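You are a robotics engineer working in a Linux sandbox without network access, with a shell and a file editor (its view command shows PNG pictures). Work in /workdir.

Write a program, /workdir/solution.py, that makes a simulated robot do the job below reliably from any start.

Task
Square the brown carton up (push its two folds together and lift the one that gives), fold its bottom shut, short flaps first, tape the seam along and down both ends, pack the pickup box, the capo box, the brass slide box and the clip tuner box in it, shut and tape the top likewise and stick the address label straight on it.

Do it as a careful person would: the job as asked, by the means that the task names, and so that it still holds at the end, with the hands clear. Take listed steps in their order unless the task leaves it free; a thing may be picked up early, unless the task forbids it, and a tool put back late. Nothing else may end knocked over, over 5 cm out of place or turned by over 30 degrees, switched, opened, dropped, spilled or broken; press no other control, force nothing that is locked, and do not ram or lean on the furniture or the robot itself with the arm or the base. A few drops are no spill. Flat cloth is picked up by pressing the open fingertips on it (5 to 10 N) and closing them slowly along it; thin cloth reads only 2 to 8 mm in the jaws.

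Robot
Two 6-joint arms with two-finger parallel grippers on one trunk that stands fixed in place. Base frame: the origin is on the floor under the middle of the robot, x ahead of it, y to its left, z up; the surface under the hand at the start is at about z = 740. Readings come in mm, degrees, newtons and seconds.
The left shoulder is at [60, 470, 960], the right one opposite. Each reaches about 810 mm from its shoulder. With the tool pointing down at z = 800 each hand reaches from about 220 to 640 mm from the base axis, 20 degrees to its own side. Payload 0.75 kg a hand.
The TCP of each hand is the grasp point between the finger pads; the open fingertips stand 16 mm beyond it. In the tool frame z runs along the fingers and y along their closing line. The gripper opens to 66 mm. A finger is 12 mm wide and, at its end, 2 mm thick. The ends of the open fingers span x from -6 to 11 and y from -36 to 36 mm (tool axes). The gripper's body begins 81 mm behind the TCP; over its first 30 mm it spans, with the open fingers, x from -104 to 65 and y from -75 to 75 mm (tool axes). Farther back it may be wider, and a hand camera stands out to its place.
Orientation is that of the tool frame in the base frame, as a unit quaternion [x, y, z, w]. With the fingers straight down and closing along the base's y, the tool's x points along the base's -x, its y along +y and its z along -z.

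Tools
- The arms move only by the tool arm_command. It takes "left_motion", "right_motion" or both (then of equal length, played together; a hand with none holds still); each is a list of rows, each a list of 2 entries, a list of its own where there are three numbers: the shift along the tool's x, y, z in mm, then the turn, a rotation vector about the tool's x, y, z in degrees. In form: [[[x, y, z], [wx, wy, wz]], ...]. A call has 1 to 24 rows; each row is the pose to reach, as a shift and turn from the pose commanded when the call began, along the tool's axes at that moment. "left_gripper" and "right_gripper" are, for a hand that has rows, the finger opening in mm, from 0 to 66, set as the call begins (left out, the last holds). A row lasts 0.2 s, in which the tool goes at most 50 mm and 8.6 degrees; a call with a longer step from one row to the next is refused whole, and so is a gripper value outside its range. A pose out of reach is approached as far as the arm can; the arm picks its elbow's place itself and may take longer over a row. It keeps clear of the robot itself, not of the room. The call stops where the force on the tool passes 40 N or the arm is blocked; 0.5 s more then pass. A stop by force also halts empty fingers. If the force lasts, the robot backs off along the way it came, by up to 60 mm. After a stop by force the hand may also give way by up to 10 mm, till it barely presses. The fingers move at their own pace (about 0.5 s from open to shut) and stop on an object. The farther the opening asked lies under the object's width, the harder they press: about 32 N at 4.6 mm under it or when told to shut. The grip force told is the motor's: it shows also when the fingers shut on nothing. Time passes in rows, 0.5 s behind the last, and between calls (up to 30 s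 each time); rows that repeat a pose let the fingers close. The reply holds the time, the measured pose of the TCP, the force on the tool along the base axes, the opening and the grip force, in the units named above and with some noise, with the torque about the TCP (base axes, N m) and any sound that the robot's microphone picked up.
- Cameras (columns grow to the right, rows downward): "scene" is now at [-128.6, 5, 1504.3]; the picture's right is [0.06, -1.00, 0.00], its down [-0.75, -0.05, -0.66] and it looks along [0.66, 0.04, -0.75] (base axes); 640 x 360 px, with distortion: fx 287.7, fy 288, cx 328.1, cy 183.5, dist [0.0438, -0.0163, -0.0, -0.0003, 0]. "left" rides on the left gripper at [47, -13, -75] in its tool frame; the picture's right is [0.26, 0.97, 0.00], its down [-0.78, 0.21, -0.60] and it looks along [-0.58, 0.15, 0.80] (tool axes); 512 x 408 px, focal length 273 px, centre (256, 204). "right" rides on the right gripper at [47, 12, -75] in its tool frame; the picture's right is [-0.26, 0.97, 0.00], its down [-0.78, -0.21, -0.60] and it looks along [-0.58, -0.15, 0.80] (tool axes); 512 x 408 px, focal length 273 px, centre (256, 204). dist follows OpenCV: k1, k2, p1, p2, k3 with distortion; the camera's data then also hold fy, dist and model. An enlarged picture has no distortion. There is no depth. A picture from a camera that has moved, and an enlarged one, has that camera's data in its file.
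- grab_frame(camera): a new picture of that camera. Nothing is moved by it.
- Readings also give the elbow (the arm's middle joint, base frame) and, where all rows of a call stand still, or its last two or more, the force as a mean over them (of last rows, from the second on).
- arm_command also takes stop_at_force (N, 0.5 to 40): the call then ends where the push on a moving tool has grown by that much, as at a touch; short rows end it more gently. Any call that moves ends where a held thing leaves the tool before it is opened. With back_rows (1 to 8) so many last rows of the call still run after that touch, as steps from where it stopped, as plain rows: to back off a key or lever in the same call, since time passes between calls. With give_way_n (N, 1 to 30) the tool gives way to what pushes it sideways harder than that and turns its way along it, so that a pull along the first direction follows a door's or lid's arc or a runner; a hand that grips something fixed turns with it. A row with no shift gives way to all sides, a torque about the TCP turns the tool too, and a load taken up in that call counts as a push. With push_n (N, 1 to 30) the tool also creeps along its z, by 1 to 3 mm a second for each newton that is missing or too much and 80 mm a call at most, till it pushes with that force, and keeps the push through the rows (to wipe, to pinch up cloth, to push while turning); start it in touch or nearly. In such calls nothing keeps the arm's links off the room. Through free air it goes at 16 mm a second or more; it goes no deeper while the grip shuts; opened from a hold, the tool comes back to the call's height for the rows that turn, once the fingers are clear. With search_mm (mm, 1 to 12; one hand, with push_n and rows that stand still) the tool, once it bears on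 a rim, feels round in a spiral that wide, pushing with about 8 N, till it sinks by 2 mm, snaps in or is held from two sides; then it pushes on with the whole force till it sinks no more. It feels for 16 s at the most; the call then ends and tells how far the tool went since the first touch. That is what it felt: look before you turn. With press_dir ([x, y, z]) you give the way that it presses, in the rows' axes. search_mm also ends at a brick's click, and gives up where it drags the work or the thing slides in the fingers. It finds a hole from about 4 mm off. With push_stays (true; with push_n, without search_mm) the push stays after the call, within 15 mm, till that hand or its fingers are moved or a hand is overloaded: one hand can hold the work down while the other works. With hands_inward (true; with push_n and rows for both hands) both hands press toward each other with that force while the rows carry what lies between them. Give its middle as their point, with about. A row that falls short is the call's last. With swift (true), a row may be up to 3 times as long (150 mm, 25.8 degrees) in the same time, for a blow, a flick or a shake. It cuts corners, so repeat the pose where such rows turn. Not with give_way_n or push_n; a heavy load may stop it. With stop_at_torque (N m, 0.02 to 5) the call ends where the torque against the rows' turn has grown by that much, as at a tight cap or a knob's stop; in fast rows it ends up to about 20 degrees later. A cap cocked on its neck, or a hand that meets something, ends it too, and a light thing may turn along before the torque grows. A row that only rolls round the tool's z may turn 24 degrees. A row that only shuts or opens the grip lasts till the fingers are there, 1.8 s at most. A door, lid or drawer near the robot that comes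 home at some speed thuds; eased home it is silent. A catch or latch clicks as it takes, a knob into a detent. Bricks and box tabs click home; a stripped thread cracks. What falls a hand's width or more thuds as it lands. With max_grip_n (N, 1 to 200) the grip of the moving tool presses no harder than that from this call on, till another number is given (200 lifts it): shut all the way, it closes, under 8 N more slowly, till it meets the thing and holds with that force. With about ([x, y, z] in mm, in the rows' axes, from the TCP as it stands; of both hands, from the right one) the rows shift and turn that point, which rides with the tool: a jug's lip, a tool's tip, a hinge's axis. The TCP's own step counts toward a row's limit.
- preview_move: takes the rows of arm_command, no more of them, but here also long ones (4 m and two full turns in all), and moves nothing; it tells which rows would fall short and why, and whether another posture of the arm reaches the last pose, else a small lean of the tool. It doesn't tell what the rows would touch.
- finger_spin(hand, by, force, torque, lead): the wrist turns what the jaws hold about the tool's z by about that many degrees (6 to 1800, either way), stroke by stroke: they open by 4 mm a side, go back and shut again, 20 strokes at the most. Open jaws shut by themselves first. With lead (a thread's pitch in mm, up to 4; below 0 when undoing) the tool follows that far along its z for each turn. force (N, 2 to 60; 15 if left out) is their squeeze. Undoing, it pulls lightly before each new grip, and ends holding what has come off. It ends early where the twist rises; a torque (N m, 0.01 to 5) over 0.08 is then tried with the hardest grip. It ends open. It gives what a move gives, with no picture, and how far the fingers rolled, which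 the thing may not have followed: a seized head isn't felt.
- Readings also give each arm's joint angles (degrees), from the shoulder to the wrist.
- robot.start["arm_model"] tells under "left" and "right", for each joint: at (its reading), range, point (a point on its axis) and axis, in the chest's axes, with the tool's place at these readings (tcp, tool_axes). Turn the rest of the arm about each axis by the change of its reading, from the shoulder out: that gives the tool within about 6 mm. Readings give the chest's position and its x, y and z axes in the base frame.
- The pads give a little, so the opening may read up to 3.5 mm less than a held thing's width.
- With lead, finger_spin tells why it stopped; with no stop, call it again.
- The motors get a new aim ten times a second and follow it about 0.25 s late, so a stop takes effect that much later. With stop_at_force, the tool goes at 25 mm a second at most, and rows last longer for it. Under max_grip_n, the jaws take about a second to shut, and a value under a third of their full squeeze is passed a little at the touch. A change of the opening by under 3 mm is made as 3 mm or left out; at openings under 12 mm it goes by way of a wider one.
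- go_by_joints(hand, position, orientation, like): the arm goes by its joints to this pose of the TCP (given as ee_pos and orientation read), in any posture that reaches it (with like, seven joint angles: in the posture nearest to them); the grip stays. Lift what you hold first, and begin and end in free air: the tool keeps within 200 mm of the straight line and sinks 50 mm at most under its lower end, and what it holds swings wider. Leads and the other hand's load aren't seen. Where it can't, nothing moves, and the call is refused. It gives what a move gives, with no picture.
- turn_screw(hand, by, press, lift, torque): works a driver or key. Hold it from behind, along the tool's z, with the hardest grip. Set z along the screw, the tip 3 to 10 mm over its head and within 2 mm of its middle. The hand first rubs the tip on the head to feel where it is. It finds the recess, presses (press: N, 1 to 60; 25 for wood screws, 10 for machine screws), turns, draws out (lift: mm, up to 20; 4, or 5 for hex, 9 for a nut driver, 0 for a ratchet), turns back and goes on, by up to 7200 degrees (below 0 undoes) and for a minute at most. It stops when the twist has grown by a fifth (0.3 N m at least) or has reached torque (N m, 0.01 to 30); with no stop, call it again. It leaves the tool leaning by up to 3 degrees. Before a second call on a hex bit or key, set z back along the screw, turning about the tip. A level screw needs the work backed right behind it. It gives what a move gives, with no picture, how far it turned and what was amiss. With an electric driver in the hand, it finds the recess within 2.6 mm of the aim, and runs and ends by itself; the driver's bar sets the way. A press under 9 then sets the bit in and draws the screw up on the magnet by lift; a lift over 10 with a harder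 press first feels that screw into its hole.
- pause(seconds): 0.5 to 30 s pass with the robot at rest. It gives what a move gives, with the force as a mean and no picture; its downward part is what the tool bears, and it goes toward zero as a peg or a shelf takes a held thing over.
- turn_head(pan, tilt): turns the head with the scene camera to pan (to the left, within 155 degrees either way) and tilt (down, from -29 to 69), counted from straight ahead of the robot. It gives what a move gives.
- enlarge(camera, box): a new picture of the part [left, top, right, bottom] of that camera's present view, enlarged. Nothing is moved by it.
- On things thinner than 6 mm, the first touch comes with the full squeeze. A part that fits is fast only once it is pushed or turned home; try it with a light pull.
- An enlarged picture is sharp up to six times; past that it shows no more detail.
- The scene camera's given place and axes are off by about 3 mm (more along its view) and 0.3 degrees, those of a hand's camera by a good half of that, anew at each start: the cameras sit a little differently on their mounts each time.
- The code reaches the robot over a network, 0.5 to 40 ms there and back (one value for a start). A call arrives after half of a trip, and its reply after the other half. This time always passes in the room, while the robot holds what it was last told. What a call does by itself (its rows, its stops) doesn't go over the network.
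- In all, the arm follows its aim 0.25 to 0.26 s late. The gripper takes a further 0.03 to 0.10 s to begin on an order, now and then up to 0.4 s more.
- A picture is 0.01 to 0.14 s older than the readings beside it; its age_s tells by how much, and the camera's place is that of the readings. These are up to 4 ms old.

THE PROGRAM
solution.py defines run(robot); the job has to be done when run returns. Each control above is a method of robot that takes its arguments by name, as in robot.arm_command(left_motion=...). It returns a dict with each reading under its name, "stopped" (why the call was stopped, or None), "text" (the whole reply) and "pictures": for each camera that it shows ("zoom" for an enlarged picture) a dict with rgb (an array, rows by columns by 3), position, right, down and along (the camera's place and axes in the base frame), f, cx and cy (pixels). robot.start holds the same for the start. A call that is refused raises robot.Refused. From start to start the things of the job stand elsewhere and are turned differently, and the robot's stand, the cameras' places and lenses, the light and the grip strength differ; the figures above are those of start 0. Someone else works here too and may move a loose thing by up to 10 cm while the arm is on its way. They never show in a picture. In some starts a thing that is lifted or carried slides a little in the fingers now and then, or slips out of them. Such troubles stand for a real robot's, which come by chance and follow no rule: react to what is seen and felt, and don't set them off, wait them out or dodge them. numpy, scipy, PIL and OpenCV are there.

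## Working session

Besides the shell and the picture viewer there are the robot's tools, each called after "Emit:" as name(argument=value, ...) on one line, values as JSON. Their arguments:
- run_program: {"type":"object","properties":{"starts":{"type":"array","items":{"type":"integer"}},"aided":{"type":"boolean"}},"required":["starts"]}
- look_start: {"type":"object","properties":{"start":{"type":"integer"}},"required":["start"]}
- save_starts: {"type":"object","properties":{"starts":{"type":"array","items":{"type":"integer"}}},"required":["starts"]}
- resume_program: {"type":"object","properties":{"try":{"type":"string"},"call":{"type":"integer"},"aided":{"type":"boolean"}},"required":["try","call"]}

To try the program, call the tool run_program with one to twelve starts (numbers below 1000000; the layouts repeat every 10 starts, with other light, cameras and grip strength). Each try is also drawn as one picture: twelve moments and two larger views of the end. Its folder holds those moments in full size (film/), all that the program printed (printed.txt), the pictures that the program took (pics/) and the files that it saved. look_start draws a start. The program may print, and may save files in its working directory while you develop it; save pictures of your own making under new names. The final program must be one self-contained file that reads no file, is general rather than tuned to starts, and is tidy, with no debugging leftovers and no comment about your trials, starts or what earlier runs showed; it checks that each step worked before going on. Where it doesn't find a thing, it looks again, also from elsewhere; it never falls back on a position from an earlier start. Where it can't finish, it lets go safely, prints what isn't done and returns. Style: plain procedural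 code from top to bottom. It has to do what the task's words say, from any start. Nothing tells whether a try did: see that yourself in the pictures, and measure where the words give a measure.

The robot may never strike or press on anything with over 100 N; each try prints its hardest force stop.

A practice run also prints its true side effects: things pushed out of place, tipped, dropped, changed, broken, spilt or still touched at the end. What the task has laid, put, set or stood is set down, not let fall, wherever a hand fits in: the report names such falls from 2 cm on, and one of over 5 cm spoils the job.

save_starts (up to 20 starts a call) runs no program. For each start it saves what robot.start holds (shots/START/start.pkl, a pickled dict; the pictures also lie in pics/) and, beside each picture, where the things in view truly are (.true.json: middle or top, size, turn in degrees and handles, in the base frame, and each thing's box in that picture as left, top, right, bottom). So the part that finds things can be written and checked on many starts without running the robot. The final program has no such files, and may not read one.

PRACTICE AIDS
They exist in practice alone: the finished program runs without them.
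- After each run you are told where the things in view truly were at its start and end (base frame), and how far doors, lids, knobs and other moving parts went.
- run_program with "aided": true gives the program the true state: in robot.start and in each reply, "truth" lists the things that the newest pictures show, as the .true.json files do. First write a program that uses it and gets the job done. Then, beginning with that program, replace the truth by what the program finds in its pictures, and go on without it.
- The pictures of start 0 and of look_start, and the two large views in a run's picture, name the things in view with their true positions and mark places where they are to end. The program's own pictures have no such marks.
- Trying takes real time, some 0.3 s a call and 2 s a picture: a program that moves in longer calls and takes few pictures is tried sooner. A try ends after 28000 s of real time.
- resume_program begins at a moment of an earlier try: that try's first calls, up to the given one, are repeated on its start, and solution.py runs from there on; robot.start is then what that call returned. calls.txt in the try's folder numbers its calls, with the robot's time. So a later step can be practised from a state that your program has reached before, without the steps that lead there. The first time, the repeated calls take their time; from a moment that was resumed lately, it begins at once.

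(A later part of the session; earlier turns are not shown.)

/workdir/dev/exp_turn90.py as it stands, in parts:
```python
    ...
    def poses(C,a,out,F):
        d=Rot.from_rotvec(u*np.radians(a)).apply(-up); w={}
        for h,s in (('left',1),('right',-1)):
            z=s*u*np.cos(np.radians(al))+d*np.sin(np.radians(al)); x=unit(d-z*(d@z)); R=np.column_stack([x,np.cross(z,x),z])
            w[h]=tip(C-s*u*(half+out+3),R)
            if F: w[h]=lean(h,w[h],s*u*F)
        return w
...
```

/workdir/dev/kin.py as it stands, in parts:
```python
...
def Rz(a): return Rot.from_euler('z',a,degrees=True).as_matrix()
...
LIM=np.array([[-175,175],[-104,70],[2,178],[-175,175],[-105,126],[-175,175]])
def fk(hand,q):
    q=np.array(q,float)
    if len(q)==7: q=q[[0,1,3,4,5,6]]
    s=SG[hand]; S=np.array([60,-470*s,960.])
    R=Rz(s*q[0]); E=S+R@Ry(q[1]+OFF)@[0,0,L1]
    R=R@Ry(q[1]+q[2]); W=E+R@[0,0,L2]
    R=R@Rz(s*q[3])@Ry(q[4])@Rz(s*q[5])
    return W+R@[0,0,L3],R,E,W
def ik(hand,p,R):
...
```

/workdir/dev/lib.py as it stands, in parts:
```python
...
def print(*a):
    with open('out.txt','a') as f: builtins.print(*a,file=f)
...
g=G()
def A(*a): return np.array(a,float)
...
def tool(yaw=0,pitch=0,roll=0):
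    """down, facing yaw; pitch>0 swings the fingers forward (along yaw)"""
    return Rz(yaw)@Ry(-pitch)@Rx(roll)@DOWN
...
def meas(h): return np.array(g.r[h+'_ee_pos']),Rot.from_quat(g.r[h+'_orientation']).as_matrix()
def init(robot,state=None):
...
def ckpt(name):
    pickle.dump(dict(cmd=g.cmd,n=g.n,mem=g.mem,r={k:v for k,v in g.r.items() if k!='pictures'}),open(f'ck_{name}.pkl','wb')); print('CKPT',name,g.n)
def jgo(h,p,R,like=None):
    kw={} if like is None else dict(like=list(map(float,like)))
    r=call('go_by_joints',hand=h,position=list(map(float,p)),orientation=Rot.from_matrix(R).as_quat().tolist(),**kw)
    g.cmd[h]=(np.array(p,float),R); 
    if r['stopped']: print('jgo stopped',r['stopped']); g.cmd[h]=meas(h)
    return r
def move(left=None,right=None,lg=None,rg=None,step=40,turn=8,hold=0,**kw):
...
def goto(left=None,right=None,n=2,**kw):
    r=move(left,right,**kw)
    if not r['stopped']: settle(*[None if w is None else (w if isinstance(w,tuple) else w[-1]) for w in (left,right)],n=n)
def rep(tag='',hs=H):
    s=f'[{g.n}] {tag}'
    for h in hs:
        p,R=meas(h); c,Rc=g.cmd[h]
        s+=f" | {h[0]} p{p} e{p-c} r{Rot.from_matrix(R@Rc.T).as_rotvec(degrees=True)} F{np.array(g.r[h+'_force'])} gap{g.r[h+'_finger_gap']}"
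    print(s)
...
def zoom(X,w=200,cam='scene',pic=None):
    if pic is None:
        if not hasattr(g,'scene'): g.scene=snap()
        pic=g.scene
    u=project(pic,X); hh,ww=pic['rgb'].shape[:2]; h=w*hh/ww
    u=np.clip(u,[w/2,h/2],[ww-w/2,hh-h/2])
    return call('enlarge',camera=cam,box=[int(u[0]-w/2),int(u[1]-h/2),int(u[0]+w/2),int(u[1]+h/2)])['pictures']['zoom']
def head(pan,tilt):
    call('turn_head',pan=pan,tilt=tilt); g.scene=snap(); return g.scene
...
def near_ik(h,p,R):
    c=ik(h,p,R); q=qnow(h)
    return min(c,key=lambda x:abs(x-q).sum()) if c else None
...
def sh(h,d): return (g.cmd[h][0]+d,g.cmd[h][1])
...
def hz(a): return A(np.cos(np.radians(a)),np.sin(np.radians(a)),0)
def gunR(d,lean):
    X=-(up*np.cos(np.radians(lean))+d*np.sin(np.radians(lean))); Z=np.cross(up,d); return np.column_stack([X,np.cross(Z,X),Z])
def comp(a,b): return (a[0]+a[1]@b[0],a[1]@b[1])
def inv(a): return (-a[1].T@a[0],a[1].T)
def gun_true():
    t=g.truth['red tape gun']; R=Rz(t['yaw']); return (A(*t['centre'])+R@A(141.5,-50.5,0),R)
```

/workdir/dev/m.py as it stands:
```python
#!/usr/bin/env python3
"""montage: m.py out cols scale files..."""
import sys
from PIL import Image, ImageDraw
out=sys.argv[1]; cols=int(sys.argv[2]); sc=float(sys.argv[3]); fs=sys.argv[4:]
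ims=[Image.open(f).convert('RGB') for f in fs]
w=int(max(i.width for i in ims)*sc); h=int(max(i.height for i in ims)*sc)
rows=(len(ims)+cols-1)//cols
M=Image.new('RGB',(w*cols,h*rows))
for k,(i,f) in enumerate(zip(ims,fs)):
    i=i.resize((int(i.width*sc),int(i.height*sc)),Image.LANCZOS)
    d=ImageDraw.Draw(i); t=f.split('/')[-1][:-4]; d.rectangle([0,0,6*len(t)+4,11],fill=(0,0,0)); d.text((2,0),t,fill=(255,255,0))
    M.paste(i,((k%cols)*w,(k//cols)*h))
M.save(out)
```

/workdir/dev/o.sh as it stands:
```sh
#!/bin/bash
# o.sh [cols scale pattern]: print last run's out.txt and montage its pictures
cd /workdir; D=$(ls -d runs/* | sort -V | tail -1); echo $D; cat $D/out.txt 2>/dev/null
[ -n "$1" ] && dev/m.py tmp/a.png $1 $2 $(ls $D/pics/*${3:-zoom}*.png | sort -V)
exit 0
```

View /workdir/tmp/a.png

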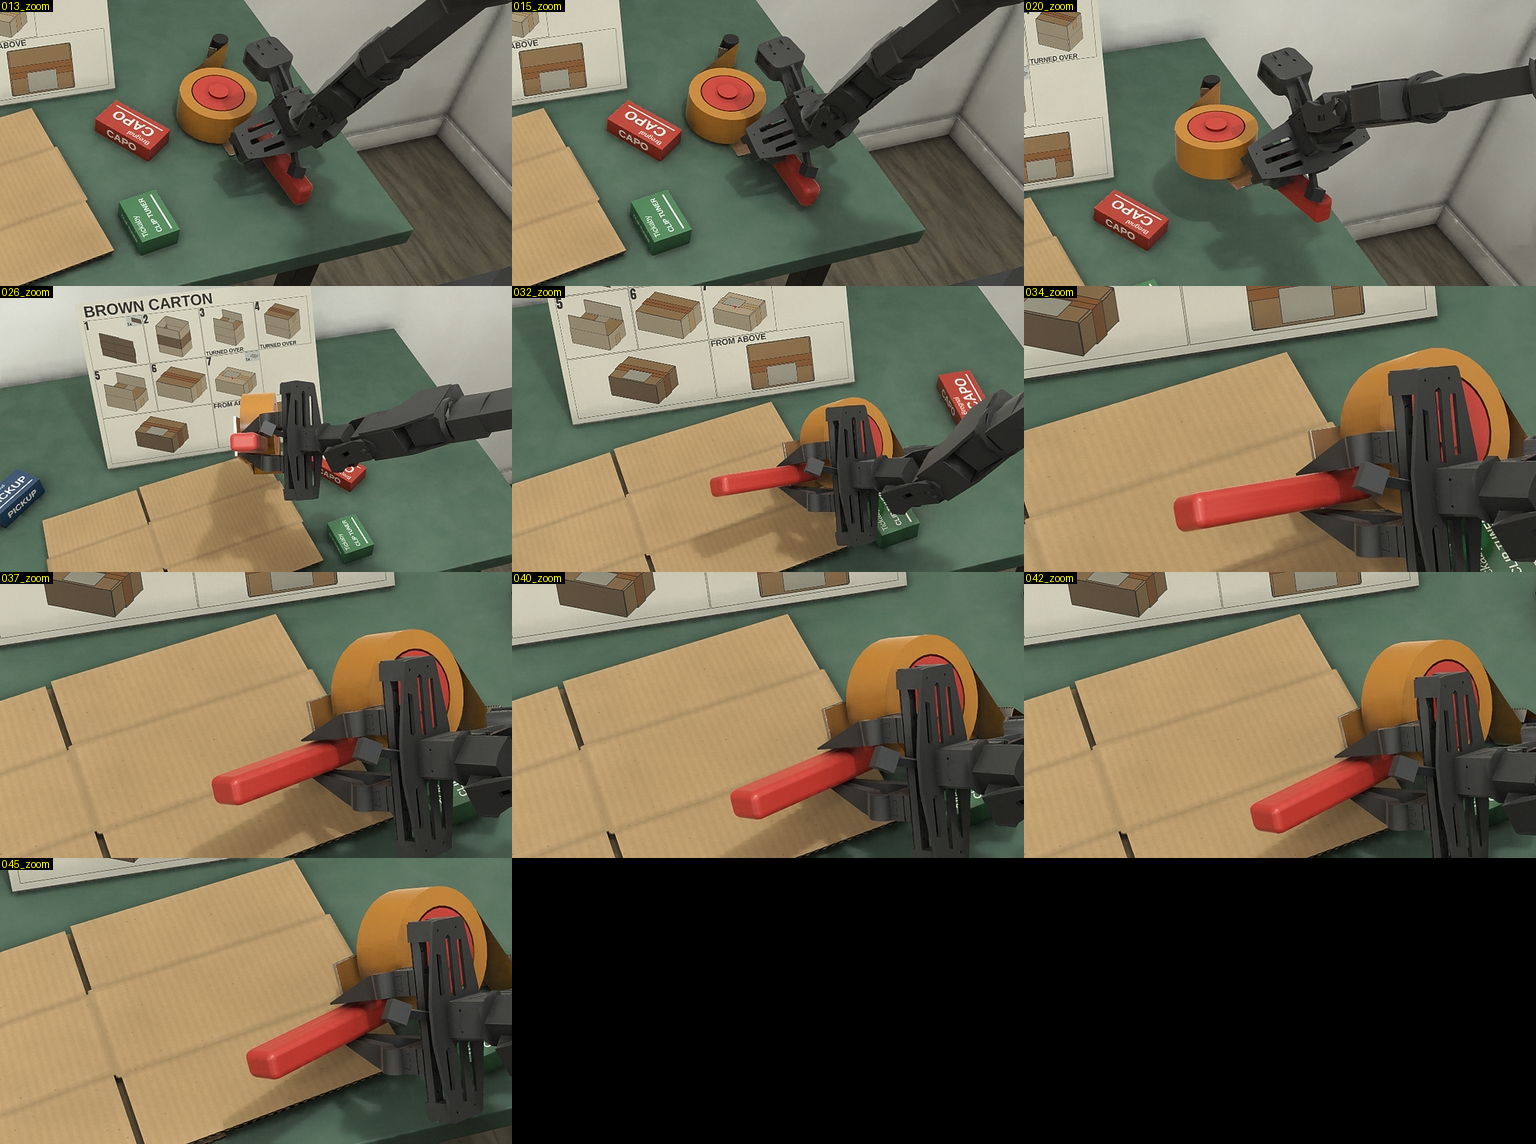

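```bash
cd /workdir; cat > tmp/t.py <<'E'
import sys,pickle; sys.path.insert(0,'/workdir/dev')
from kin import *
np.set_printoptions(precision=1,suppress=True,linewidth=160)
f=open('runs/018_start0/log.pkl','rb')
while 1:
    try: n,cmd,r=pickle.load(f)
    except EOFError: break
    if n<24: print(n,r['right_joint angles'],r['right_ee_pos'],cmd['right'][0],np.array(ik('right',*cmd['right'])))
E
python3 tmp/t.py; sed -n 14,24p runs/018_start0/calls.txt | cut -c1-300; python3 -c "
import pickle
d=pickle.load(open('/workdir/shots/0/start.pkl','rb'))
print(d['arm_model']['right'])"
```

```text
5 [-0.7, 6.7, 0.0, 136.9, 23.2, 7.7, -28.2] [429.5, -463.7, 835.2] [ 429.3 -467.5  836.3] [[  -1.3    6.4  137.5   26.7    7.1  -32. ]
 [  -1.3    6.4  137.5 -153.3   -7.1  148. ]]
6 [-0.5, 16.8, 0.0, 134.1, 73.5, 2.6, -78.4] [444.8, -464.4, 792.9] [ 451.7 -465.6  797.3] [[ -0.8  16.6 133.6  90.3   2.9 -95.4]
 [ -0.8  16.6 133.6 -89.7  -2.9  84.6]]
7 [-0.7, 16.8, 0.0, 133.6, 88.9, 3.3, -94.9] [450.4, -463.7, 795.6] [ 458.6 -466.8  801.7] [[  -1.2   16.5  132.9  101.4    3.4 -106.7]
 [  -1.2   16.5  132.9  -78.6   -3.4   73.3]]
8 [-0.8, 16.9, 0.0, 133.5, 96.0, 3.0, -100.3] [452.0, -465.2, 796.3] [ 460.  -468.7  803.4] [[  -1.2   16.3  132.8  100.6    2.9 -105.1]
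 [  -1.2   16.3  132.8  -79.4   -2.9   74.9]]
9 [-0.8, 24.1, 0.0, 130.9, 142.5, 4.6, -147.9] [459.5, -465.4, 762.4] [ 469.2 -464.1  767. ] [[  -0.5   24.1  129.7  143.5    4.6 -148.3]
 [  -0.5   24.1  129.7  -36.5   -4.6   31.7]]
10 [-0.5, 24.5, 0.0, 130.0, 145.4, 4.3, -150.6] [465.0, -465.3, 763.2] [ 478.8 -462.7  771.6] [[  -0.3   24.3  128.4  144.8    4.7 -149.4]
 [  -0.3   24.3  128.4  -35.2   -4.7   30.6]]
11 [-0.5, 24.6, 0.0, 128.7, 141.7, 4.8, -146.1] [475.1, -463.3, 767.7] [ 483.  -461.5  775.4] [[  -0.3   24.   128.   142.3    5.  -146.6]
 [  -0.3   24.   128.   -37.7   -5.    33.4]]
13 [-0.6, 24.7, 0.0, 128.7, 141.5, 5.0, -145.9] [475.7, -463.2, 768.3] [ 483.  -461.5  775.4] [[  -0.3   24.   128.   142.3    5.  -146.6]
 [  -0.3   24.   128.   -37.7   -5.    33.4]]
16 [-0.6, 21.8, 0.0, 128.7, 91.3, 3.0, -95.6] [472.7, -464.1, 781.6] [ 483.  -461.5  835.4] [[  -0.3   13.5  127.4   23.4    7.7  -27.4]
 [  -0.3   13.5  127.4 -156.6   -7.7  152.6]]
17 [-0.6, 6.4, 0.0, 125.6, 8.9, 20.0, -13.0] [470.0, -463.6, 874.9] [ 483.  -461.5  935.4] [[  -0.3    0.1  121.     6.8   27.1  -10.3]
 [  -0.3    0.1  121.  -173.2  -27.1  169.7]]
20 [41.2, 6.6, 0.0, 121.9, 175.5, 8.9, -47.7] [436.4, -137.6, 966.1] [ 437.5 -100.1 1032.1] [[  47.     4.4  114.7 -133.2    9.3  -87.7]
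 [  47.     4.4  114.7   46.8   -9.3   92.3]]
21 [41.5, 6.6, 0.0, 121.2, 175.5, 9.1, -47.2] [437.5, -133.5, 971.0] [ 438.6  -62.5 1098.2] [[  52.6    5.1  104.5 -101.6   15.8 -110. ]
 [  52.6    5.1  104.5   78.4  -15.8   70. ]]
22 [41.8, 6.6, 0.0, 120.0, 175.2, 9.0, -44.7] [439.5, -126.9, 980.1] [ 438.7  -29.1 1159.3] [[  57.6    8.2   92.2  -88.    24.6 -116.7]
 [  57.6    8.2   92.2   92.   -24.6   63.3]]
14 14.7 s enlarge
15 14.8 s grab_frame
16 16.3 s arm_command
17 18.1 s arm_command
18 18.1 s enlarge
19 18.2 s grab_frame
20 21.8 s arm_command
21 22.5 s arm_command
22 23.3 s arm_command
23 23.3 s enlarge
24 23.3 s grab_frame
{'at': [61.35, 21.86, 0.0, 65.12, 0.17, 94.32, 60.98], 'range': [[-175.0, 175.0], [-104.0, 70.0], [0.0, 0.0], [2.0, 178.0], [-175.0, 175.0], [-105.0, 126.0], [-175.0, 175.0]], 'point': [[60.0, -470.0, -48.1], [60.0, -470.0, 0.0], [60.0, -470.0, 0.0], [140.1, -323.5, 256.3], [235.8, -148.2, 266.8], [283.7, -60.6, 272.1], [282.3, -62.5, 167.4]], 'axis': [[0.0, 0.0, 1.0], [-0.8776, 0.4795, 0.0], [0.0, 0.0, 0.0], [-0.8776, 0.4795, 0.0], [0.4788, 0.8763, 0.0527], [-0.8776, 0.4793, 0.0029], [-0.0134, -0.0185, -0.9997]], 'slides': [False, False, False, False, False, False, False], 'tcp': [281.1, -64.3, 72.4], 'tool_axes': [[-0.9999, -0.0057, 0.0127], [-0.006, 0.9998, -0.0185], [-0.0126, -0.0185, -0.9997]]}
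```

```bash
cd /workdir
cat >> dev/lib.py <<'E'
def q7(q): return [q[0],q[1],0,q[2],q[3],q[4],q[5]]
def follow(h,poses,q):
    out=[]
    for p,R in poses:
        c=ik(h,p,R)
        if not c: return None
        n=min(c,key=lambda x:abs(x-q).sum())
        if out and abs(n-q).max()>60: return None
        q=n; out.append(q)
    return np.array(out)
def jstart(h,poses):
    best=None
    for q in ik(h,*poses[0]):
        Q=follow(h,poses,q)
        if Q is None: continue
        m=min((Q-LIM[:,0]).min(),(LIM[:,1]-Q).min(),abs(Q[:,4]).min())
        if best is None or m>best[0]: best=(m,Q)
    print('jstart margin',best[0],best[1][0],best[1][-1])
    return jgo(h,*poses[0],like=q7(best[1][0]))
E
python3 - <<'E'
s=open('/workdir/dev/lib.py').read()
s=s.replace("""        if r['stopped']:
            print('  STOP',r['stopped'])""","""        short=[h for h in rows if any(k.startswith(h+' hand out of reach') for k in r)]
        if short:
            for h in rows: g.cmd[h]=meas(h)
            r['stopped']='short'
        if r['stopped']:
            print('  STOP',r['stopped'])""")
open('/workdir/dev/lib.py','w').write(s)
E
cat > solution.py <<'E'
import sys; sys.path.insert(0,'/workdir/dev')
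from lib import *
def look(X,w=200): 
    zoom(X,w); t=g.truth.get('red tape gun'); print('   gun',t and (t['centre'],t['yaw'],t['tilt'],t['handles']),[k for k in g.truth if 'tape' in k])
def run(robot):
    init(robot)
    jgo('left',A(300,450,1100),tool(0)); 
    jgo('right',A(300,-450,1100),tool(0)); head(-15,45)
    G=gun_true(); grip=(A(-185,33.6,-2),tool(185,0))
    P=comp(G,grip)
    jstart('right',[(P[0]+up*120,P[1]),P]); goto(right=(P[0]+up*45,P[1])); goto(right=P,step=10); rep('at'); look(P[0])
    grip=(grip[0],tool(180,0))
    move(rg=0,hold=5); rep('shut'); look(P[0])
    move(right=sh('right',up*60),step=10); move(right=sh('right',up*120),step=20); rep('up'); look(P[0]+up*160); ckpt('up')
    d=hz(130); S=A(500,-130,765)
    jstart('right',[comp((S+up*150,gunR(d,40)),grip),comp((S,gunR(d,40)),grip),comp((S+d*150,gunR(d,40)),grip)]); rep('upright'); look(S+up*150,260)
    goto(right=comp((S+up*20,gunR(d,40)),grip)); rep('near'); look(S+up*50); ckpt('near')
    move(right=sh('right',-up*30),step=5,hold=1); rep('press'); look(S+up*20,110)
    for k in range(3):
        move(right=sh('right',d*50),step=10,hold=1); rep('drag'); look(S+up*20+d*50,140)
    ckpt('drag')
    move(right=sh('right',up*60),step=10); rep('lift'); look(S+up*20+d*100,140)
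E
```

```text
(no output)
```

Emit:
run_program(starts=[0], aided=true)

```text
start 0: the program crashed; ended at 19 s after 18 calls; force stops 0; side effects: parcel gun is still touched; picture: runs/019_start0/film.png
truly, at the start (base frame, mm): brown carton middle [452.0, 88.0, 742.0], turned -81.0 degrees; pickup box middle [623.0, 274.0, 758.0], turned -42.0 degrees; brown carton inside top [408.0, 81.0, 828.0], turned -81.0 degrees; capo box middle [549.0, -303.0, 753.0], turned 36.0 degrees; brass slide box middle [365.0, 306.0, 757.0], turned -17.0 degrees; clip tuner box middle [388.0, -270.0, 755.0], turned 7.0 degrees; address label middle [459.0, 448.0, 815.0], turned -105.0 degrees; brown carton back bottom flap middle [385.0, -94.0, 752.0], turned to 0.0 degrees (shut 90.0, open 0.0); brown carton left bottom flap middle [358.0, 109.0, 749.0], turned to 0.0 degrees (shut 90.0, open 0.0); brown carton front bottom flap middle [359.0, 74.0, 742.0], turned to 0.0 degrees (shut 90.0, open 0.0); brown carton left wall middle [447.0, 123.0, 749.0], turned to 2.0 degrees (shut 90.0, open 0.0); brown carton back wall middle [477.0, -80.0, 752.0], turned to 178.0 degrees (shut 90.0, open 0.0); label feeder middle [484.0, 441.0, 777.0], turned -105.0 degrees; brown carton left top flap middle [536.0, 136.0, 749.0], turned to 0.0 degrees (shut 90.0, open 0.0); brown carton front top flap middle [545.0, 102.0, 742.0], turned to 0.0 degrees (shut 90.0, open 0.0); brown carton back top flap middle [570.0, -66.0, 752.0], turned to 0.0 degrees (shut 90.0, open 0.0)
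truly, at the end (base frame, mm): brown carton middle [452.0, 88.0, 742.0], turned -81.0 degrees; pickup box middle [623.0, 274.0, 758.0], turned -42.0 degrees; brown carton inside top [408.0, 81.0, 828.0], turned -81.0 degrees; capo box middle [549.0, -303.0, 753.0], turned 36.0 degrees; brass slide box middle [365.0, 306.0, 757.0], turned -17.0 degrees; clip tuner box middle [388.0, -270.0, 755.0], turned 7.0 degrees; address label middle [459.0, 448.0, 815.0], turned -105.0 degrees; red tape gun middle [511.0, -436.0, 917.0], turned 13.0 degrees; label feeder middle [484.0, 441.0, 777.0], turned -105.0 degrees; brown carton right bottom flap middle [394.0, -128.0, 745.0], turned to -0.0 degrees (shut 90.0, open 0.0); brown carton back bottom flap middle [385.0, -94.0, 752.0], turned to 0.0 degrees (shut 90.0, open 0.0); brown carton back wall middle [477.0, -80.0, 752.0], turned to 178.0 degrees (shut 90.0, open 0.0); brown carton back top flap middle [570.0, -66.0, 752.0], turned to 0.0 degrees (shut 90.0, open 0.0)
truly, parts that move: brown carton back bottom flap turns from 90 (shut) to 0 (open) degrees: 0 at the start, 0 to 0 on the way, 0 at the end; brown carton left bottom flap turns from 90 (shut) to 0 (open) degrees: 0 at the start, 0 to 0 on the way, 0 at the end; brown carton front bottom flap turns from 90 (shut) to 0 (open) degrees: 0 at the start, 0 to 0 on the way, 0 at the end; brown carton left wall turns from 90 (shut) to 0 (open) degrees: 2 at the start, 2 to 2 on the way, 2 at the end; brown carton back wall turns from 90 (shut) to 0 (open) degrees: 178 at the start, 178 to 178 on the way, 178 at the end; brown carton left top flap turns from 90 (shut) to 0 (open) degrees: 0 at the start, 0 to 0 on the way, 0 at the end; brown carton front top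 flap turns from 90 (shut) to 0 (open) degrees: 0 at the start, 0 to 0 on the way, 0 at the end; brown carton back top flap turns from 90 (shut) to 0 (open) degrees: 0 at the start, 0 to 0 on the way, 0 at the end
Traceback (most recent call last):
  File "solution.py", line 16, in run
    jstart('right',[comp((S+up*150,gunR(d,40)),grip),comp((S,gunR(d,40)),grip),comp((S+d*150,gunR(d,40)),grip)]); rep('upright'); look(S+up*150,260)
    ~~~~~~^^^^^^^^^^^^^^^^^^^^^^^^^^^^^^^^^^^^^^^^^^^^^^^^^^^^^^^^^^^^^^^^^^^^^^^^^^^^^^^^^^^^^^^^^^^^^^^^^^^^^^
  File "/workdir/dev/lib.py", line 165, in jstart
    return jgo(h,*poses[0],like=q7(best[1][0]))
  File "/workdir/dev/lib.py", line 44, in jgo
    r=call('go_by_joints',hand=h,position=list(map(float,p)),orientation=Rot.from_matrix(R).as_quat().tolist(),**kw)
  File "/workdir/dev/lib.py", line 22, in call
    r=getattr(g.robot,name)(**kw)
Refused: it found no way there; nothing moved
```

```bash
cd /workdir; dev/o.sh 3 0.8 | sed 's/| l p[^|]*//' | cut -c1-220
```

```text
runs/019_start0
jstart margin 4.118364485198043 [  0.9  17.9 100.    0.   62.1 170.9] [  0.9  31.5 105.    0.   43.5 170.9]
[11] at | r p[ 471.6 -464.5  764.7] e[-6.5 -2.2 -6.8] r[-0.1  1.4 -0.3] F[-1.9 -0.9  1.3] gap66.0
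   gun ([516.0, -443.0, 769.0], 5.0, 0, [[424.0, -468.0, 769.0]]) ['red tape gun']
[13] shut | r p[ 473.4 -464.3  764.5] e[-4.7 -2.  -7. ] r[ 0.   0.9 -0.4] F[ 1.7 -0.2  2.5] gap24.2
   gun ([516.0, -441.0, 769.0], 4.0, 0, [[424.0, -465.0, 769.0]]) ['red tape gun']
[16] up | r p[ 470.9 -463.6  928.5] e[ -7.2  -1.3 -23. ] r[-0.1  3.4  0.1] F[ 0.5 -0.2 -8.9] gap21.7
   gun ([511.0, -436.0, 917.0], 13.0, 21, [[431.0, -473.0, 951.0]]) ['red tape gun']
CKPT up 17
jstart margin 32.30850182003853 [ 51.2  10.7 112.8  19.7 -35.1 -56.4] [ 71.7  37.7 103.1  38.5 -57.4 -63.2]
```

View /workdir/tmp/a.png

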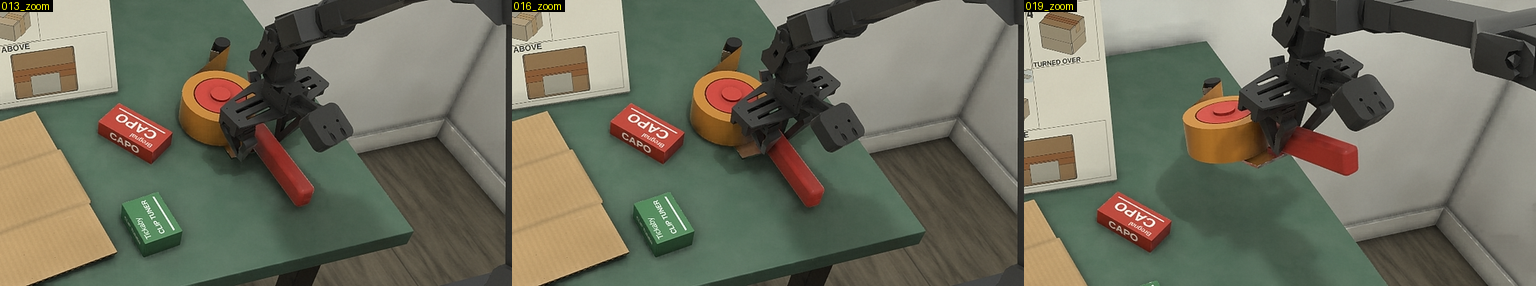

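```bash
cd /workdir; cat > tmp/search.py <<'E'
import sys; sys.path.insert(0,'/workdir/dev')
from lib import *
import builtins; print=builtins.print
def path(C,psi,ztop,grip,l0=-5,l1=50):
    d=hz(psi); C=A(*C,ztop)
    w=[(-150,-50,l0),(-132,-50,l0),(-132,12,l0),(-60,12,10),(0,12,20),(60,12,30),(132,12,40),(132,-50,l1),(150,-50,20)]
    return [comp((C+d*s+up*z,gunR(d,l)),grip) for s,z,l in w]
res=[]
for p in (30,45,55):
  grip=(A(-188,33.6,0),tool(0,p))
  out=[]
  for xc in (340,380,420):
    for yc in range(-200,101,50):
      for psi in range(90,211,15):
        ms=[]
        for zt in (841,926):
            P=path((xc,yc),psi,zt,grip); best=-99
            for q in ik('right',*P[0]):
                Q=follow('right',P,q)
                if Q is None: continue
                m=min((Q-LIM[:,0]).min(),(LIM[:,1]-Q).min(),abs(Q[:,4]).min()-10,Q[:,2].min()-35)
                if m>best: best=m; sg=np.sign(q[4])
            ms.append(best)
        if min(ms)>0: out.append((round(min(ms)),xc,yc,psi,int(sg)))
  out.sort(reverse=True); print(p,len(out),out[:25])
E
python3 tmp/search.py
```

```text
30 0 []
45 0 []
55 0 []
```

```bash
cd /workdir; cat > tmp/s2.py <<'E'
import sys; sys.path.insert(0,'/workdir/dev')
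from lib import *
import kin, builtins; print=builtins.print
kin.LIM[:]=[[-999,999]]*6
def path(C,psi,ztop,grip,l0=-5,l1=50):
    d=hz(psi); C=A(*C,ztop)
    w=[(-132,-50,l0),(-132,12,l0),(0,12,20),(132,12,40),(132,-50,l1),(150,-50,20)]
    return [comp((C+d*s+up*z,gunR(d,l)),grip) for s,z,l in w]
for p,C,psi,zt in ((45,(380,-50),135,926),(45,(380,-50),135,841),(45,(380,-100),110,841),(45,(380,-50),160,841),(10,(380,-50),135,841),(-30,(380,-50),135,841)):
    print(p,C,psi,zt)
    for P in path(C,psi,zt,(A(-188,33.6,0),tool(0,p))): print('  ',P[0],np.array(ik('right',*P)).ravel())
E
python3 tmp/s2.py
```

```text
45 (380, -50) 135 926
   [ 508.6 -178.6 1060.4] [  27.1    8.8   90.1   24.9   41.   151.2   27.1    8.8   90.1 -155.1  -41.   -28.8]
   [ 508.6 -178.6 1122.4] [  27.1    8.1   79.1   20.6   51.8  157.4   27.1    8.1   79.1 -159.4  -51.8  -22.6]
   [ 356.9  -26.9 1126.2] [  66.7   10.1   77.3  -35.1   57.6 -156.9   66.7   10.1   77.3  144.9  -57.6   23.1]
   [ 219.4  110.6 1103.6] [  90.5   46.2   26.9  -55.4   89.6 -160.4   90.5   46.2   26.9  124.6  -89.6   19.6]
   [ 200.1  129.9 1022.6] [  93.6   54.5   30.2  -62.7   88.9 -155.9   93.6   54.5   30.2  117.3  -88.9   24.1]
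   [ 250.8   79.2 1064.2] [  83.3   26.4   64.7  -43.7   65.4 -139.7   83.3   26.4   64.7  136.3  -65.4   40.3]
45 (380, -50) 135 841
   [ 508.6 -178.6  975.4] [  27.1   13.3  100.7   36.2   27.9  137.6   27.1   13.3  100.7 -143.8  -27.9  -42.4]
   [ 508.6 -178.6 1037.4] [  27.1    9.6   93.4   27.1   37.3  148.3   27.1    9.6   93.4 -152.9  -37.3  -31.7]
   [ 356.9  -26.9 1041.2] [  66.7   11.6   91.5  -43.1   45.3 -144.2   66.7   11.6   91.5  136.9  -45.3   35.8]
   [ 219.4  110.6 1018.6] [  90.5   42.    51.   -57.1   78.5 -143.7   90.5   42.    51.   122.9  -78.5   36.3]
   [200.1 129.9 937.6] [  93.6   55.9   43.8  -63.8   82.1 -142.4   93.6   55.9   43.8  116.2  -82.1   37.6]
   [250.8  79.2 979.2] [  83.3   29.    76.7  -49.8   55.3 -127.3   83.3   29.    76.7  130.2  -55.3   52.7]
45 (380, -100) 110 841
   [ 442.2 -270.9  975.4] [  28.8   -5.9  125.6  -10.1   15.4 -160.5   28.8   -5.9  125.6  169.9  -15.4   19.5]
   [ 442.2 -270.9 1037.4] [  28.8  -10.8  117.8   -5.7   27.9 -165.2   28.8  -10.8  117.8  174.3  -27.9   14.8]
   [ 368.8  -69.2 1041.2] [  68.1   14.9   86.8  -49.3   65.2 -123.7   68.1   14.9   86.8  130.7  -65.2   56.3]
   [ 302.3  113.4 1018.6] []
   [293.  139.1 937.6] []
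   [317.5  71.7 979.2] [  78.6   43.7   50.9  -48.3   77.7 -122.2   78.6   43.7   50.9  131.7  -77.7   57.8]
45 (380, -50) 160 841
   [ 550.9 -112.2  975.4] [  25.9   32.6   69.8   42.4   52.7  119.1   25.9   32.6   69.8 -137.6  -52.7  -60.9]
   [ 550.9 -112.2 1037.4] [  25.9   30.8   60.9   37.8   60.9  127.3   25.9   30.8   60.9 -142.2  -60.9  -52.7]
   [ 349.2  -38.8 1041.2] [ 58.2   4.2 101.4 -11.8  26.7 168.   58.2   4.2 101.4 168.2 -26.7 -12. ]
   [ 166.6   27.7 1018.6] [  93.9   11.7  100.7  -65.2   50.6 -136.5   93.9   11.7  100.7  114.8  -50.6   43.5]
   [140.9  37.  937.6] [  99.5   24.2  102.8  -79.4   56.5 -121.1   99.5   24.2  102.8  100.6  -56.5   58.9]
   [208.3  12.5 979.2] [  81.5    8.4  108.6  -51.6   28.8 -138.1   81.5    8.4  108.6  128.4  -28.8   41.9]
10 (380, -50) 135 841
   [ 508.6 -178.6  975.4] [  25.7   16.5  120.8  148.9   41.1   25.9   25.7   16.5  120.8  -31.1  -41.1 -154.1]
   [ 508.6 -178.6 1037.4] [  25.7    8.4  117.5  139.9   31.8   37.1   25.7    8.4  117.5  -40.1  -31.8 -142.9]
   [ 356.9  -26.9 1041.2] [  64.4    8.2  117.3 -135.9   33.5  -55.3   64.4    8.2  117.3   44.1  -33.5  124.7]
   [ 219.4  110.6 1018.6] [  89.4   28.8   91.  -104.2   52.5  -98.5   89.4   28.8   91.    75.8  -52.5   81.5]
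   [200.1 129.9 937.6] [  92.1   41.5   86.5 -108.1   58.7  -99.3   92.1   41.5   86.5   71.9  -58.7   80.7]
   [250.8  79.2 979.2] [  84.1   26.7  102.5 -116.5   48.2  -65.    84.1   26.7  102.5   63.5  -48.2  115. ]
-30 (380, -50) 135 841
   [ 508.6 -178.6  975.4] [  28.7   40.6  114.9  168.3   95.9   11.3   28.7   40.6  114.9  -11.7  -95.9 -168.7]
   [ 508.6 -178.6 1037.4] [  28.7   30.   117.1  168.4   87.7   13.    28.7   30.   117.1  -11.6  -87.7 -167. ]
   [ 356.9  -26.9 1041.2] [  56.2   27.6  119.  -180.    84.7  -22.8   56.2   27.6  119.     0.   -84.7  157.2]
   [ 219.4  110.6 1018.6] [  78.7   35.8  103.2 -167.1   72.4  -53.2   78.7   35.8  103.2   12.9  -72.4  126.8]
   [200.1 129.9 937.6] [  80.4   47.    98.7 -168.7   75.   -60.7   80.4   47.    98.7   11.3  -75.   119.3]
   [250.8  79.2 979.2] [  77.    43.4  103.5 -161.6   86.8  -34.    77.    43.4  103.5   18.4  -86.8  146. ]
```

```bash
cd /workdir; sed -i 's/grip=(A(-188,33.6,0),tool(0,p))/grip=(A(-188,33.6,0),tool(180,-p))/; s/for p in (30,45,55)/for p in (30,42)/' tmp/search.py; python3 tmp/search.py
cat > tmp/s3.py <<'E'
import sys; sys.path.insert(0,'/workdir/dev')
from lib import *
import builtins,json,glob; print=builtins.print
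for c,yaw in (((516,-443),5),((460,-356),10),((480,-400),7)):
  for dy in (-25,-10,0,10,25):
    R=Rz(yaw); G=(A(*c,769)+R@A(141.5,-50.5,0),R)
    P=comp(G,(A(-188,33.6,0),tool(180+dy,-42))); print(c,dy,[q for q in ik('right',*P) if q[4]>0])
E
python3 tmp/s3.py
```

```text
30 2 [(7, 420, 50, 150, 1), (2, 340, -100, 150, 1)]
42 25 [(19, 380, 0, 150, 1), (18, 380, -50, 150, 1), (18, 340, 0, 150, 1), (16, 420, -100, 135, 1), (16, 380, -100, 135, 1), (16, 340, -50, 150, 1), (15, 420, -150, 135, 1), (15, 420, -200, 135, 1), (15, 340, -100, 150, 1), (14, 380, -100, 150, 1), (14, 380, -150, 135, 1), (14, 380, -200, 135, 1), (14, 340, -150, 135, 1), (14, 340, -200, 135, 1), (13, 420, -50, 150, 1), (13, 420, -100, 150, 1), (12, 340, -200, 150, 1), (11, 380, -150, 150, 1), (11, 340, -50, 165, 1), (10, 420, -150, 150, 1), (10, 380, -200, 150, 1), (3, 380, -50, 135, 1), (3, 340, 0, 165, 1), (2, 420, -50, 135, 1), (1, 340, -50, 135, 1)]
(516, -443) -25 [array([  10.3,   27. ,  133.4, -131.2,   26.6,  -22.2])]
(516, -443) -10 [array([   3.7,   26.2,  135.9, -165.9,   24.4,   -6.5])]
(516, -443) 0 [array([ -1.1,  26.1, 136. , 170. ,  24.3,   4.6])]
(516, -443) 10 [array([ -5.8,  26.5, 134.8, 146.3,  25.3,  15.4])]
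(516, -443) 25 [array([-11.6,  27.9, 131. , 114. ,  29.1,  29.5])]
(460, -356) -25 [array([  28.5,   24.9,  139.9, -120.6,   32.4,  -19.8])]
(460, -356) -10 [array([  21.8,   23.8,  143.7, -150.9,   30.7,   -9. ])]
(460, -356) 0 [array([  16.3,   23.5,  144.9, -171.6,   30.5,   -2.5])]
(460, -356) 10 [array([ 10.7,  23.5, 144.8, 167.6,  30.5,   3.7])]
(460, -356) 25 [array([  2.9,  24.2, 142.2, 136.7,  31.2,  13.9])]
(480, -400) -25 [array([  19.7,   25.2,  138.9, -126.8,   30.7,  -19.2])]
(480, -400) -10 [array([  12.7,   24.2,  142.1, -158.1,   29.1,   -7.5])]
(480, -400) 0 []
(480, -400) 10 [array([  2. ,  24.2, 142.2, 159. ,  29. ,   7.2])]
(480, -400) 25 [array([ -5.1,  25.2, 139. , 127.6,  30.6,  18.8])]
```

```bash
cd /workdir
cat >> dev/lib.py <<'E'
def qcmd(h): return near_ik(h,*g.cmd[h])
def jrows(h,q0,q1,step=5):
    n=max(1,int(np.ceil(max(abs(q1-q0).max(),abs((q1-q0)[:3]).max()*1.5)/step)))
    return [fk(h,q0+(q1-q0)*k/n)[:2] for k in range(1,n+1)]
def jmove(h,qs,step=5,**kw):
    q=qcmd(h); rows=[]
    for t in qs: rows+=jrows(h,q,np.array(t,float),step); q=np.array(t,float)
    return move(**{h:rows},step=49,turn=8.5,**kw)
def ikp(h,p,R,sg=1):
    import kin
    L=kin.LIM.copy(); kin.LIM[:]=[[-999,999]]*6; c=ik(h,p,R); kin.LIM[:]=L
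    return [q for q in c if q[4]*sg>0][0]
E
cat > solution.py <<'E'
import sys; sys.path.insert(0,'/workdir/dev')
from lib import *
def look(X,w=200): 
    zoom(X,w); t=g.truth.get('red tape gun'); print('   gun',t and (t['centre'],t['yaw'],t['tilt'],t['handles']),[k for k in g.truth if 'tape' in k])
    if t:
        G=comp(meas('right'),inv(grip)); print('   pred',G[0]+G[1]@A(-141.5,50.5,0),G[0]+G[1]@A(-235.3,33.6,0),g.r['right_joint angles'])
grip=(A(-188,33.6,0),tool(180,-42))
def run(robot):
    init(robot)
    jgo('left',A(300,450,1100),tool(0)); 
    jgo('right',A(300,-450,1100),tool(0)); head(-15,45)
    G=gun_true()
    P=comp(G,(grip[0],Rz(3)@grip[1])); q=ikp('right',*P); print(q)
    qa=ikp('right',P[0]+up*90,P[1]); qa[3:]=q[3:]
    qb=ikp('right',P[0]+up*200,P[1]); qb[3:]=q[3:]
    jmove('right',[qb,qa]); rep('above')
    goto(right=(P[0]+up*35,P[1])); goto(right=P,step=10); rep('at'); look(P[0])
    move(rg=0,hold=5); rep('shut'); look(P[0])
    jmove('right',[qa,qb],step=3); rep('up'); look(P[0]+up*160); ckpt('up')
    d=hz(150); S=A(520,-130,765)
    jmove('right',[ikp('right',*comp((S+up*150,gunR(d,35)),grip))]); rep('upright'); look(S+up*150,260)
    goto(right=comp((S+up*20,gunR(d,35)),grip)); rep('near'); look(S+up*50); ckpt('near')
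    move(right=sh('right',-up*35),step=5,hold=1); rep('press'); look(S+up*20,110)
    for k in range(3):
        move(right=sh('right',d*50),step=10,hold=1); rep('drag'); look(S+up*20+d*50,140)
    ckpt('drag')
    move(right=sh('right',up*70),step=10); rep('lift'); look(S+up*20+d*100,140)
E
```

```text
(no output)
```

Emit:
run_program(starts=[0], aided=true)

```text
start 0: the program ran to its end; ended at 47 s after 34 calls; force stops 0; side effects: parcel gun is still touched; picture: runs/020_start0/film.png
truly, at the start (base frame, mm): brown carton middle [452.0, 88.0, 742.0], turned -81.0 degrees; pickup box middle [623.0, 274.0, 758.0], turned -42.0 degrees; brown carton inside top [408.0, 81.0, 828.0], turned -81.0 degrees; capo box middle [549.0, -303.0, 753.0], turned 36.0 degrees; brass slide box middle [365.0, 306.0, 757.0], turned -17.0 degrees; clip tuner box middle [388.0, -270.0, 755.0], turned 7.0 degrees; address label middle [459.0, 448.0, 815.0], turned -105.0 degrees; brown carton back bottom flap middle [385.0, -94.0, 752.0], turned to 0.0 degrees (shut 90.0, open 0.0); brown carton left bottom flap middle [358.0, 109.0, 749.0], turned to 0.0 degrees (shut 90.0, open 0.0); brown carton front bottom flap middle [359.0, 74.0, 742.0], turned to 0.0 degrees (shut 90.0, open 0.0); brown carton left wall middle [447.0, 123.0, 749.0], turned to 2.0 degrees (shut 90.0, open 0.0); brown carton back wall middle [477.0, -80.0, 752.0], turned to 178.0 degrees (shut 90.0, open 0.0); label feeder middle [484.0, 441.0, 777.0], turned -105.0 degrees; brown carton left top flap middle [536.0, 136.0, 749.0], turned to 0.0 degrees (shut 90.0, open 0.0); brown carton front top flap middle [545.0, 102.0, 742.0], turned to 0.0 degrees (shut 90.0,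 open 0.0); brown carton back top flap middle [570.0, -66.0, 752.0], turned to 0.0 degrees (shut 90.0, open 0.0)
truly, at the end (base frame, mm): brown carton middle [452.0, 88.0, 742.0], turned -81.0 degrees; pickup box middle [623.0, 274.0, 758.0], turned -42.0 degrees; brown carton inside top [408.0, 81.0, 828.0], turned -81.0 degrees; capo box middle [549.0, -303.0, 753.0], turned 36.0 degrees; brass slide box middle [365.0, 306.0, 757.0], turned -17.0 degrees; address label middle [459.0, 448.0, 815.0], turned -105.0 degrees; red tape gun middle [352.0, -27.0, 952.0], turned -16.0 degrees; brown carton front bottom flap middle [359.0, 74.0, 742.0], turned to 0.1 degrees (shut 90.0, open 0.0); brown carton back bottom flap middle [385.0, -94.0, 751.0], turned to 0.4 degrees (shut 90.0, open 0.0); brown carton left bottom flap middle [358.0, 109.0, 749.0], turned to 0.0 degrees (shut 90.0, open 0.0); brown carton right bottom flap middle [394.0, -128.0, 745.0], turned to -0.0 degrees (shut 90.0, open 0.0); brown carton back wall middle [477.0, -80.0, 752.0], turned to 178.0 degrees (shut 90.0, open 0.0); brown carton left wall middle [447.0, 123.0, 749.0], turned to 2.0 degrees (shut 90.0, open 0.0); brown carton front top flap middle [545.0, 102.0, 742.0], turned to -0.0 degrees (shut 90.0, open 0.0); brown carton back top flap middle [570.0, -66.0, 752.0], turned to 0.0 degrees (shut 90.0, open 0.0); brown carton left top flap middle [536.0, 136.0, 749.0], turned to 0.0 degrees (shut 90.0, open 0.0)
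truly, parts that move: brown carton back bottom flap turns from 90 (shut) to 0 (open) degrees: 0 at the start, 0 to 0.4 on the way, 0.4 at the end; brown carton left bottom flap turns from 90 (shut) to 0 (open) degrees: 0 at the start, 0 to 0 on the way, 0 at the end; brown carton front bottom flap turns from 90 (shut) to 0 (open) degrees: 0 at the start, 0 to 0.1 on the way, 0.1 at the end; brown carton left wall turns from 90 (shut) to 0 (open) degrees: 2 at the start, 2 to 2 on the way, 2 at the end; brown carton back wall turns from 90 (shut) to 0 (open) degrees: 178 at the start, 178 to 178 on the way, 178 at the end; brown carton left top flap turns from 90 (shut) to 0 (open) degrees: 0 at the start, 0 to 0 on the way, 0 at the end; brown carton front top flap turns from 90 (shut) to 0 (open) degrees: 0 at the start, 0 to 0 on the way, -0 at the end; brown carton back top flap turns from 90 (shut) to 0 (open) degrees: 0 at the start, 0 to 0 on the way, 0 at the end
```

```bash
cd /workdir; dev/o.sh 3 0.8 | sed 's/| l p[^|]*//' | cut -c1-220
```

```text
runs/020_start0
[ -2.6  26.2 135.8 162.8  24.5   7.9]
[6] above | r p[ 510.2 -463.5  907.4] e[-1.   2.2 -0.7] r[-0.1  0.3  0.1] F[1.9 1.2 2.1] gap66.0
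[12] at | r p[ 470.9 -464.9  766.7] e[-7.1 -2.2 -8.8] r[ 0.1  1.8 -0.3] F[-3.3 -1.  -0.6] gap66.0
   gun ([516.0, -443.0, 769.0], 5.0, 0, [[424.0, -468.0, 769.0]]) ['red tape gun']
   pred [ 514.7 -441.9  766.3] [ 424.  -471.3  767.1] [-2.7, 26.6, 0.0, 135.4, 162.6, 24.0, 8.1]
[14] shut | r p[ 472.8 -465.2  768.1] e[-5.2 -2.5 -7.4] r[ 0.1  1.3 -0.5] F[-2.  -2.   0.2] gap22.0
   gun ([514.0, -427.0, 769.0], 10.0, 1, [[425.0, -460.0, 769.0]]) ['red tape gun']
   pred [ 516.6 -442.3  768. ] [ 425.9 -471.5  768.2] [-2.6, 26.6, 0.0, 135.4, 163.2, 24.5, 7.6]
[16] up | r p[ 535.3 -466.2 1063.6] e[ -1.5   0.6 -32.9] r[-0.5  4.6  0.3] F[ 0.5  0.6 -8.5] gap21.7
   gun ([570.0, -423.0, 1087.0], 16.0, 32, [[494.0, -462.0, 1045.0]]) ['red tape gun']
   pred [ 569.9 -442.1 1089.4] [ 498.3 -473.8 1035.2] [-2.6, -5.9, 0.0, 129.0, 161.8, 23.5, 8.1]
CKPT up 17
[19] upright | r p[ 449.   -95.7 1065.9] e[ -1.5  -5.9 -22.4] r[-1.1  2.7 -1. ] F[-4.9 -8.6 -6.8] gap21.7
   gun ([484.0, -109.0, 1035.0], -18.0, 94, [[417.0, -85.0, 1098.0]]) ['red tape gun']
   pred [ 482.3 -117.1 1036.3] [ 427.6  -81.  1105.4] [48.9, 6.1, 0.0, 96.9, -30.2, 27.7, -5.3]
[23] near | r p[448.7 -90.8 951.7] e[ -1.4  -3.6 -30. ] r[-2.1  2.8 -0.4] F[ 3.9  3.6 -7.9] gap21.7
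   gun ([478.0, -99.0, 915.0], -16.0, 94, [[410.0, -78.0, 978.0]]) ['red tape gun']
   pred [ 483.5 -111.4  923.2] [425.6 -76.8 990.5] [49.3, 15.2, 0.0, 109.4, -87.0, 13.8, 52.8]
CKPT near 24
[25] press | r p[450.1 -88.2 942.3] e[ 0.  -1.  -4.4] r[-0.6  0.2  0.4] F[1.4 0.2 3. ] gap21.7
   gun ([479.0, -96.0, 904.0], -13.0, 95, [[409.0, -77.0, 966.0]]) ['red tape gun']
   pred [ 486.5 -107.5  914.9] [425.1 -75.5 980.4] [49.3, 16.7, 0.0, 111.3, -112.1, 14.8, 77.4]
[27] drag | r p[412.5 -66.2 939. ] e[ 5.7 -4.  -7.7] r[-1.5 -0.3  0.1] F[5.5 4.8 0.1] gap21.7
   gun ([442.0, -74.0, 904.0], -14.0, 95, [[371.0, -54.0, 963.0]]) ['red tape gun']
   pred [449.  -86.1 912.2] [387.2 -52.8 976.6] [56.3, 16.4, 0.0, 112.5, -104.3, 21.1, 73.2]
[29] drag | r p[368.2 -42.3 938.8] e[ 4.8 -5.1 -7.9] r[-1.7 -0.3  0. ] F[ 0.3 -4.   1.8] gap21.7
   gun ([398.0, -51.0, 905.0], -14.0, 95, [[327.0, -31.0, 964.0]]) ['red tape gun']
   pred [404.7 -62.3 912.1] [342.9 -28.8 976.4] [64.0, 16.2, 0.0, 112.8, -96.8, 27.0, 70.3]
[31] drag | r p[323.5 -18.4 939.3] e[ 3.4 -6.2 -7.4] r[-1.4 -0.1 -0.1] F[-1.  -7.2  2.2] gap21.7
   gun ([353.0, -27.0, 906.0], -13.0, 96, [[282.0, -7.0, 966.0]]) ['red tape gun']
   pred [359.8 -38.4 912.3] [298.4  -5.  977.1] [71.7, 16.9, 0.0, 111.4, -90.2, 32.8, 68.5]
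CKPT drag 32
[33] lift | r p[320.4 -17.  983.8] e[  0.3  -4.8 -32.9] r[-3.1  2.1 -0.5] F[ 1.   0.4 -9.3] gap21.7
   gun ([352.0, -27.0, 952.0], -16.0, 94, [[282.0, -5.0, 1013.0]]) ['red tape gun']
   pred [355.6 -38.1 956.1] [ 296.8   -2.3 1022.1] [71.9, 12.3, 0.0, 106.5, -71.0, 34.5, 47.5]
```

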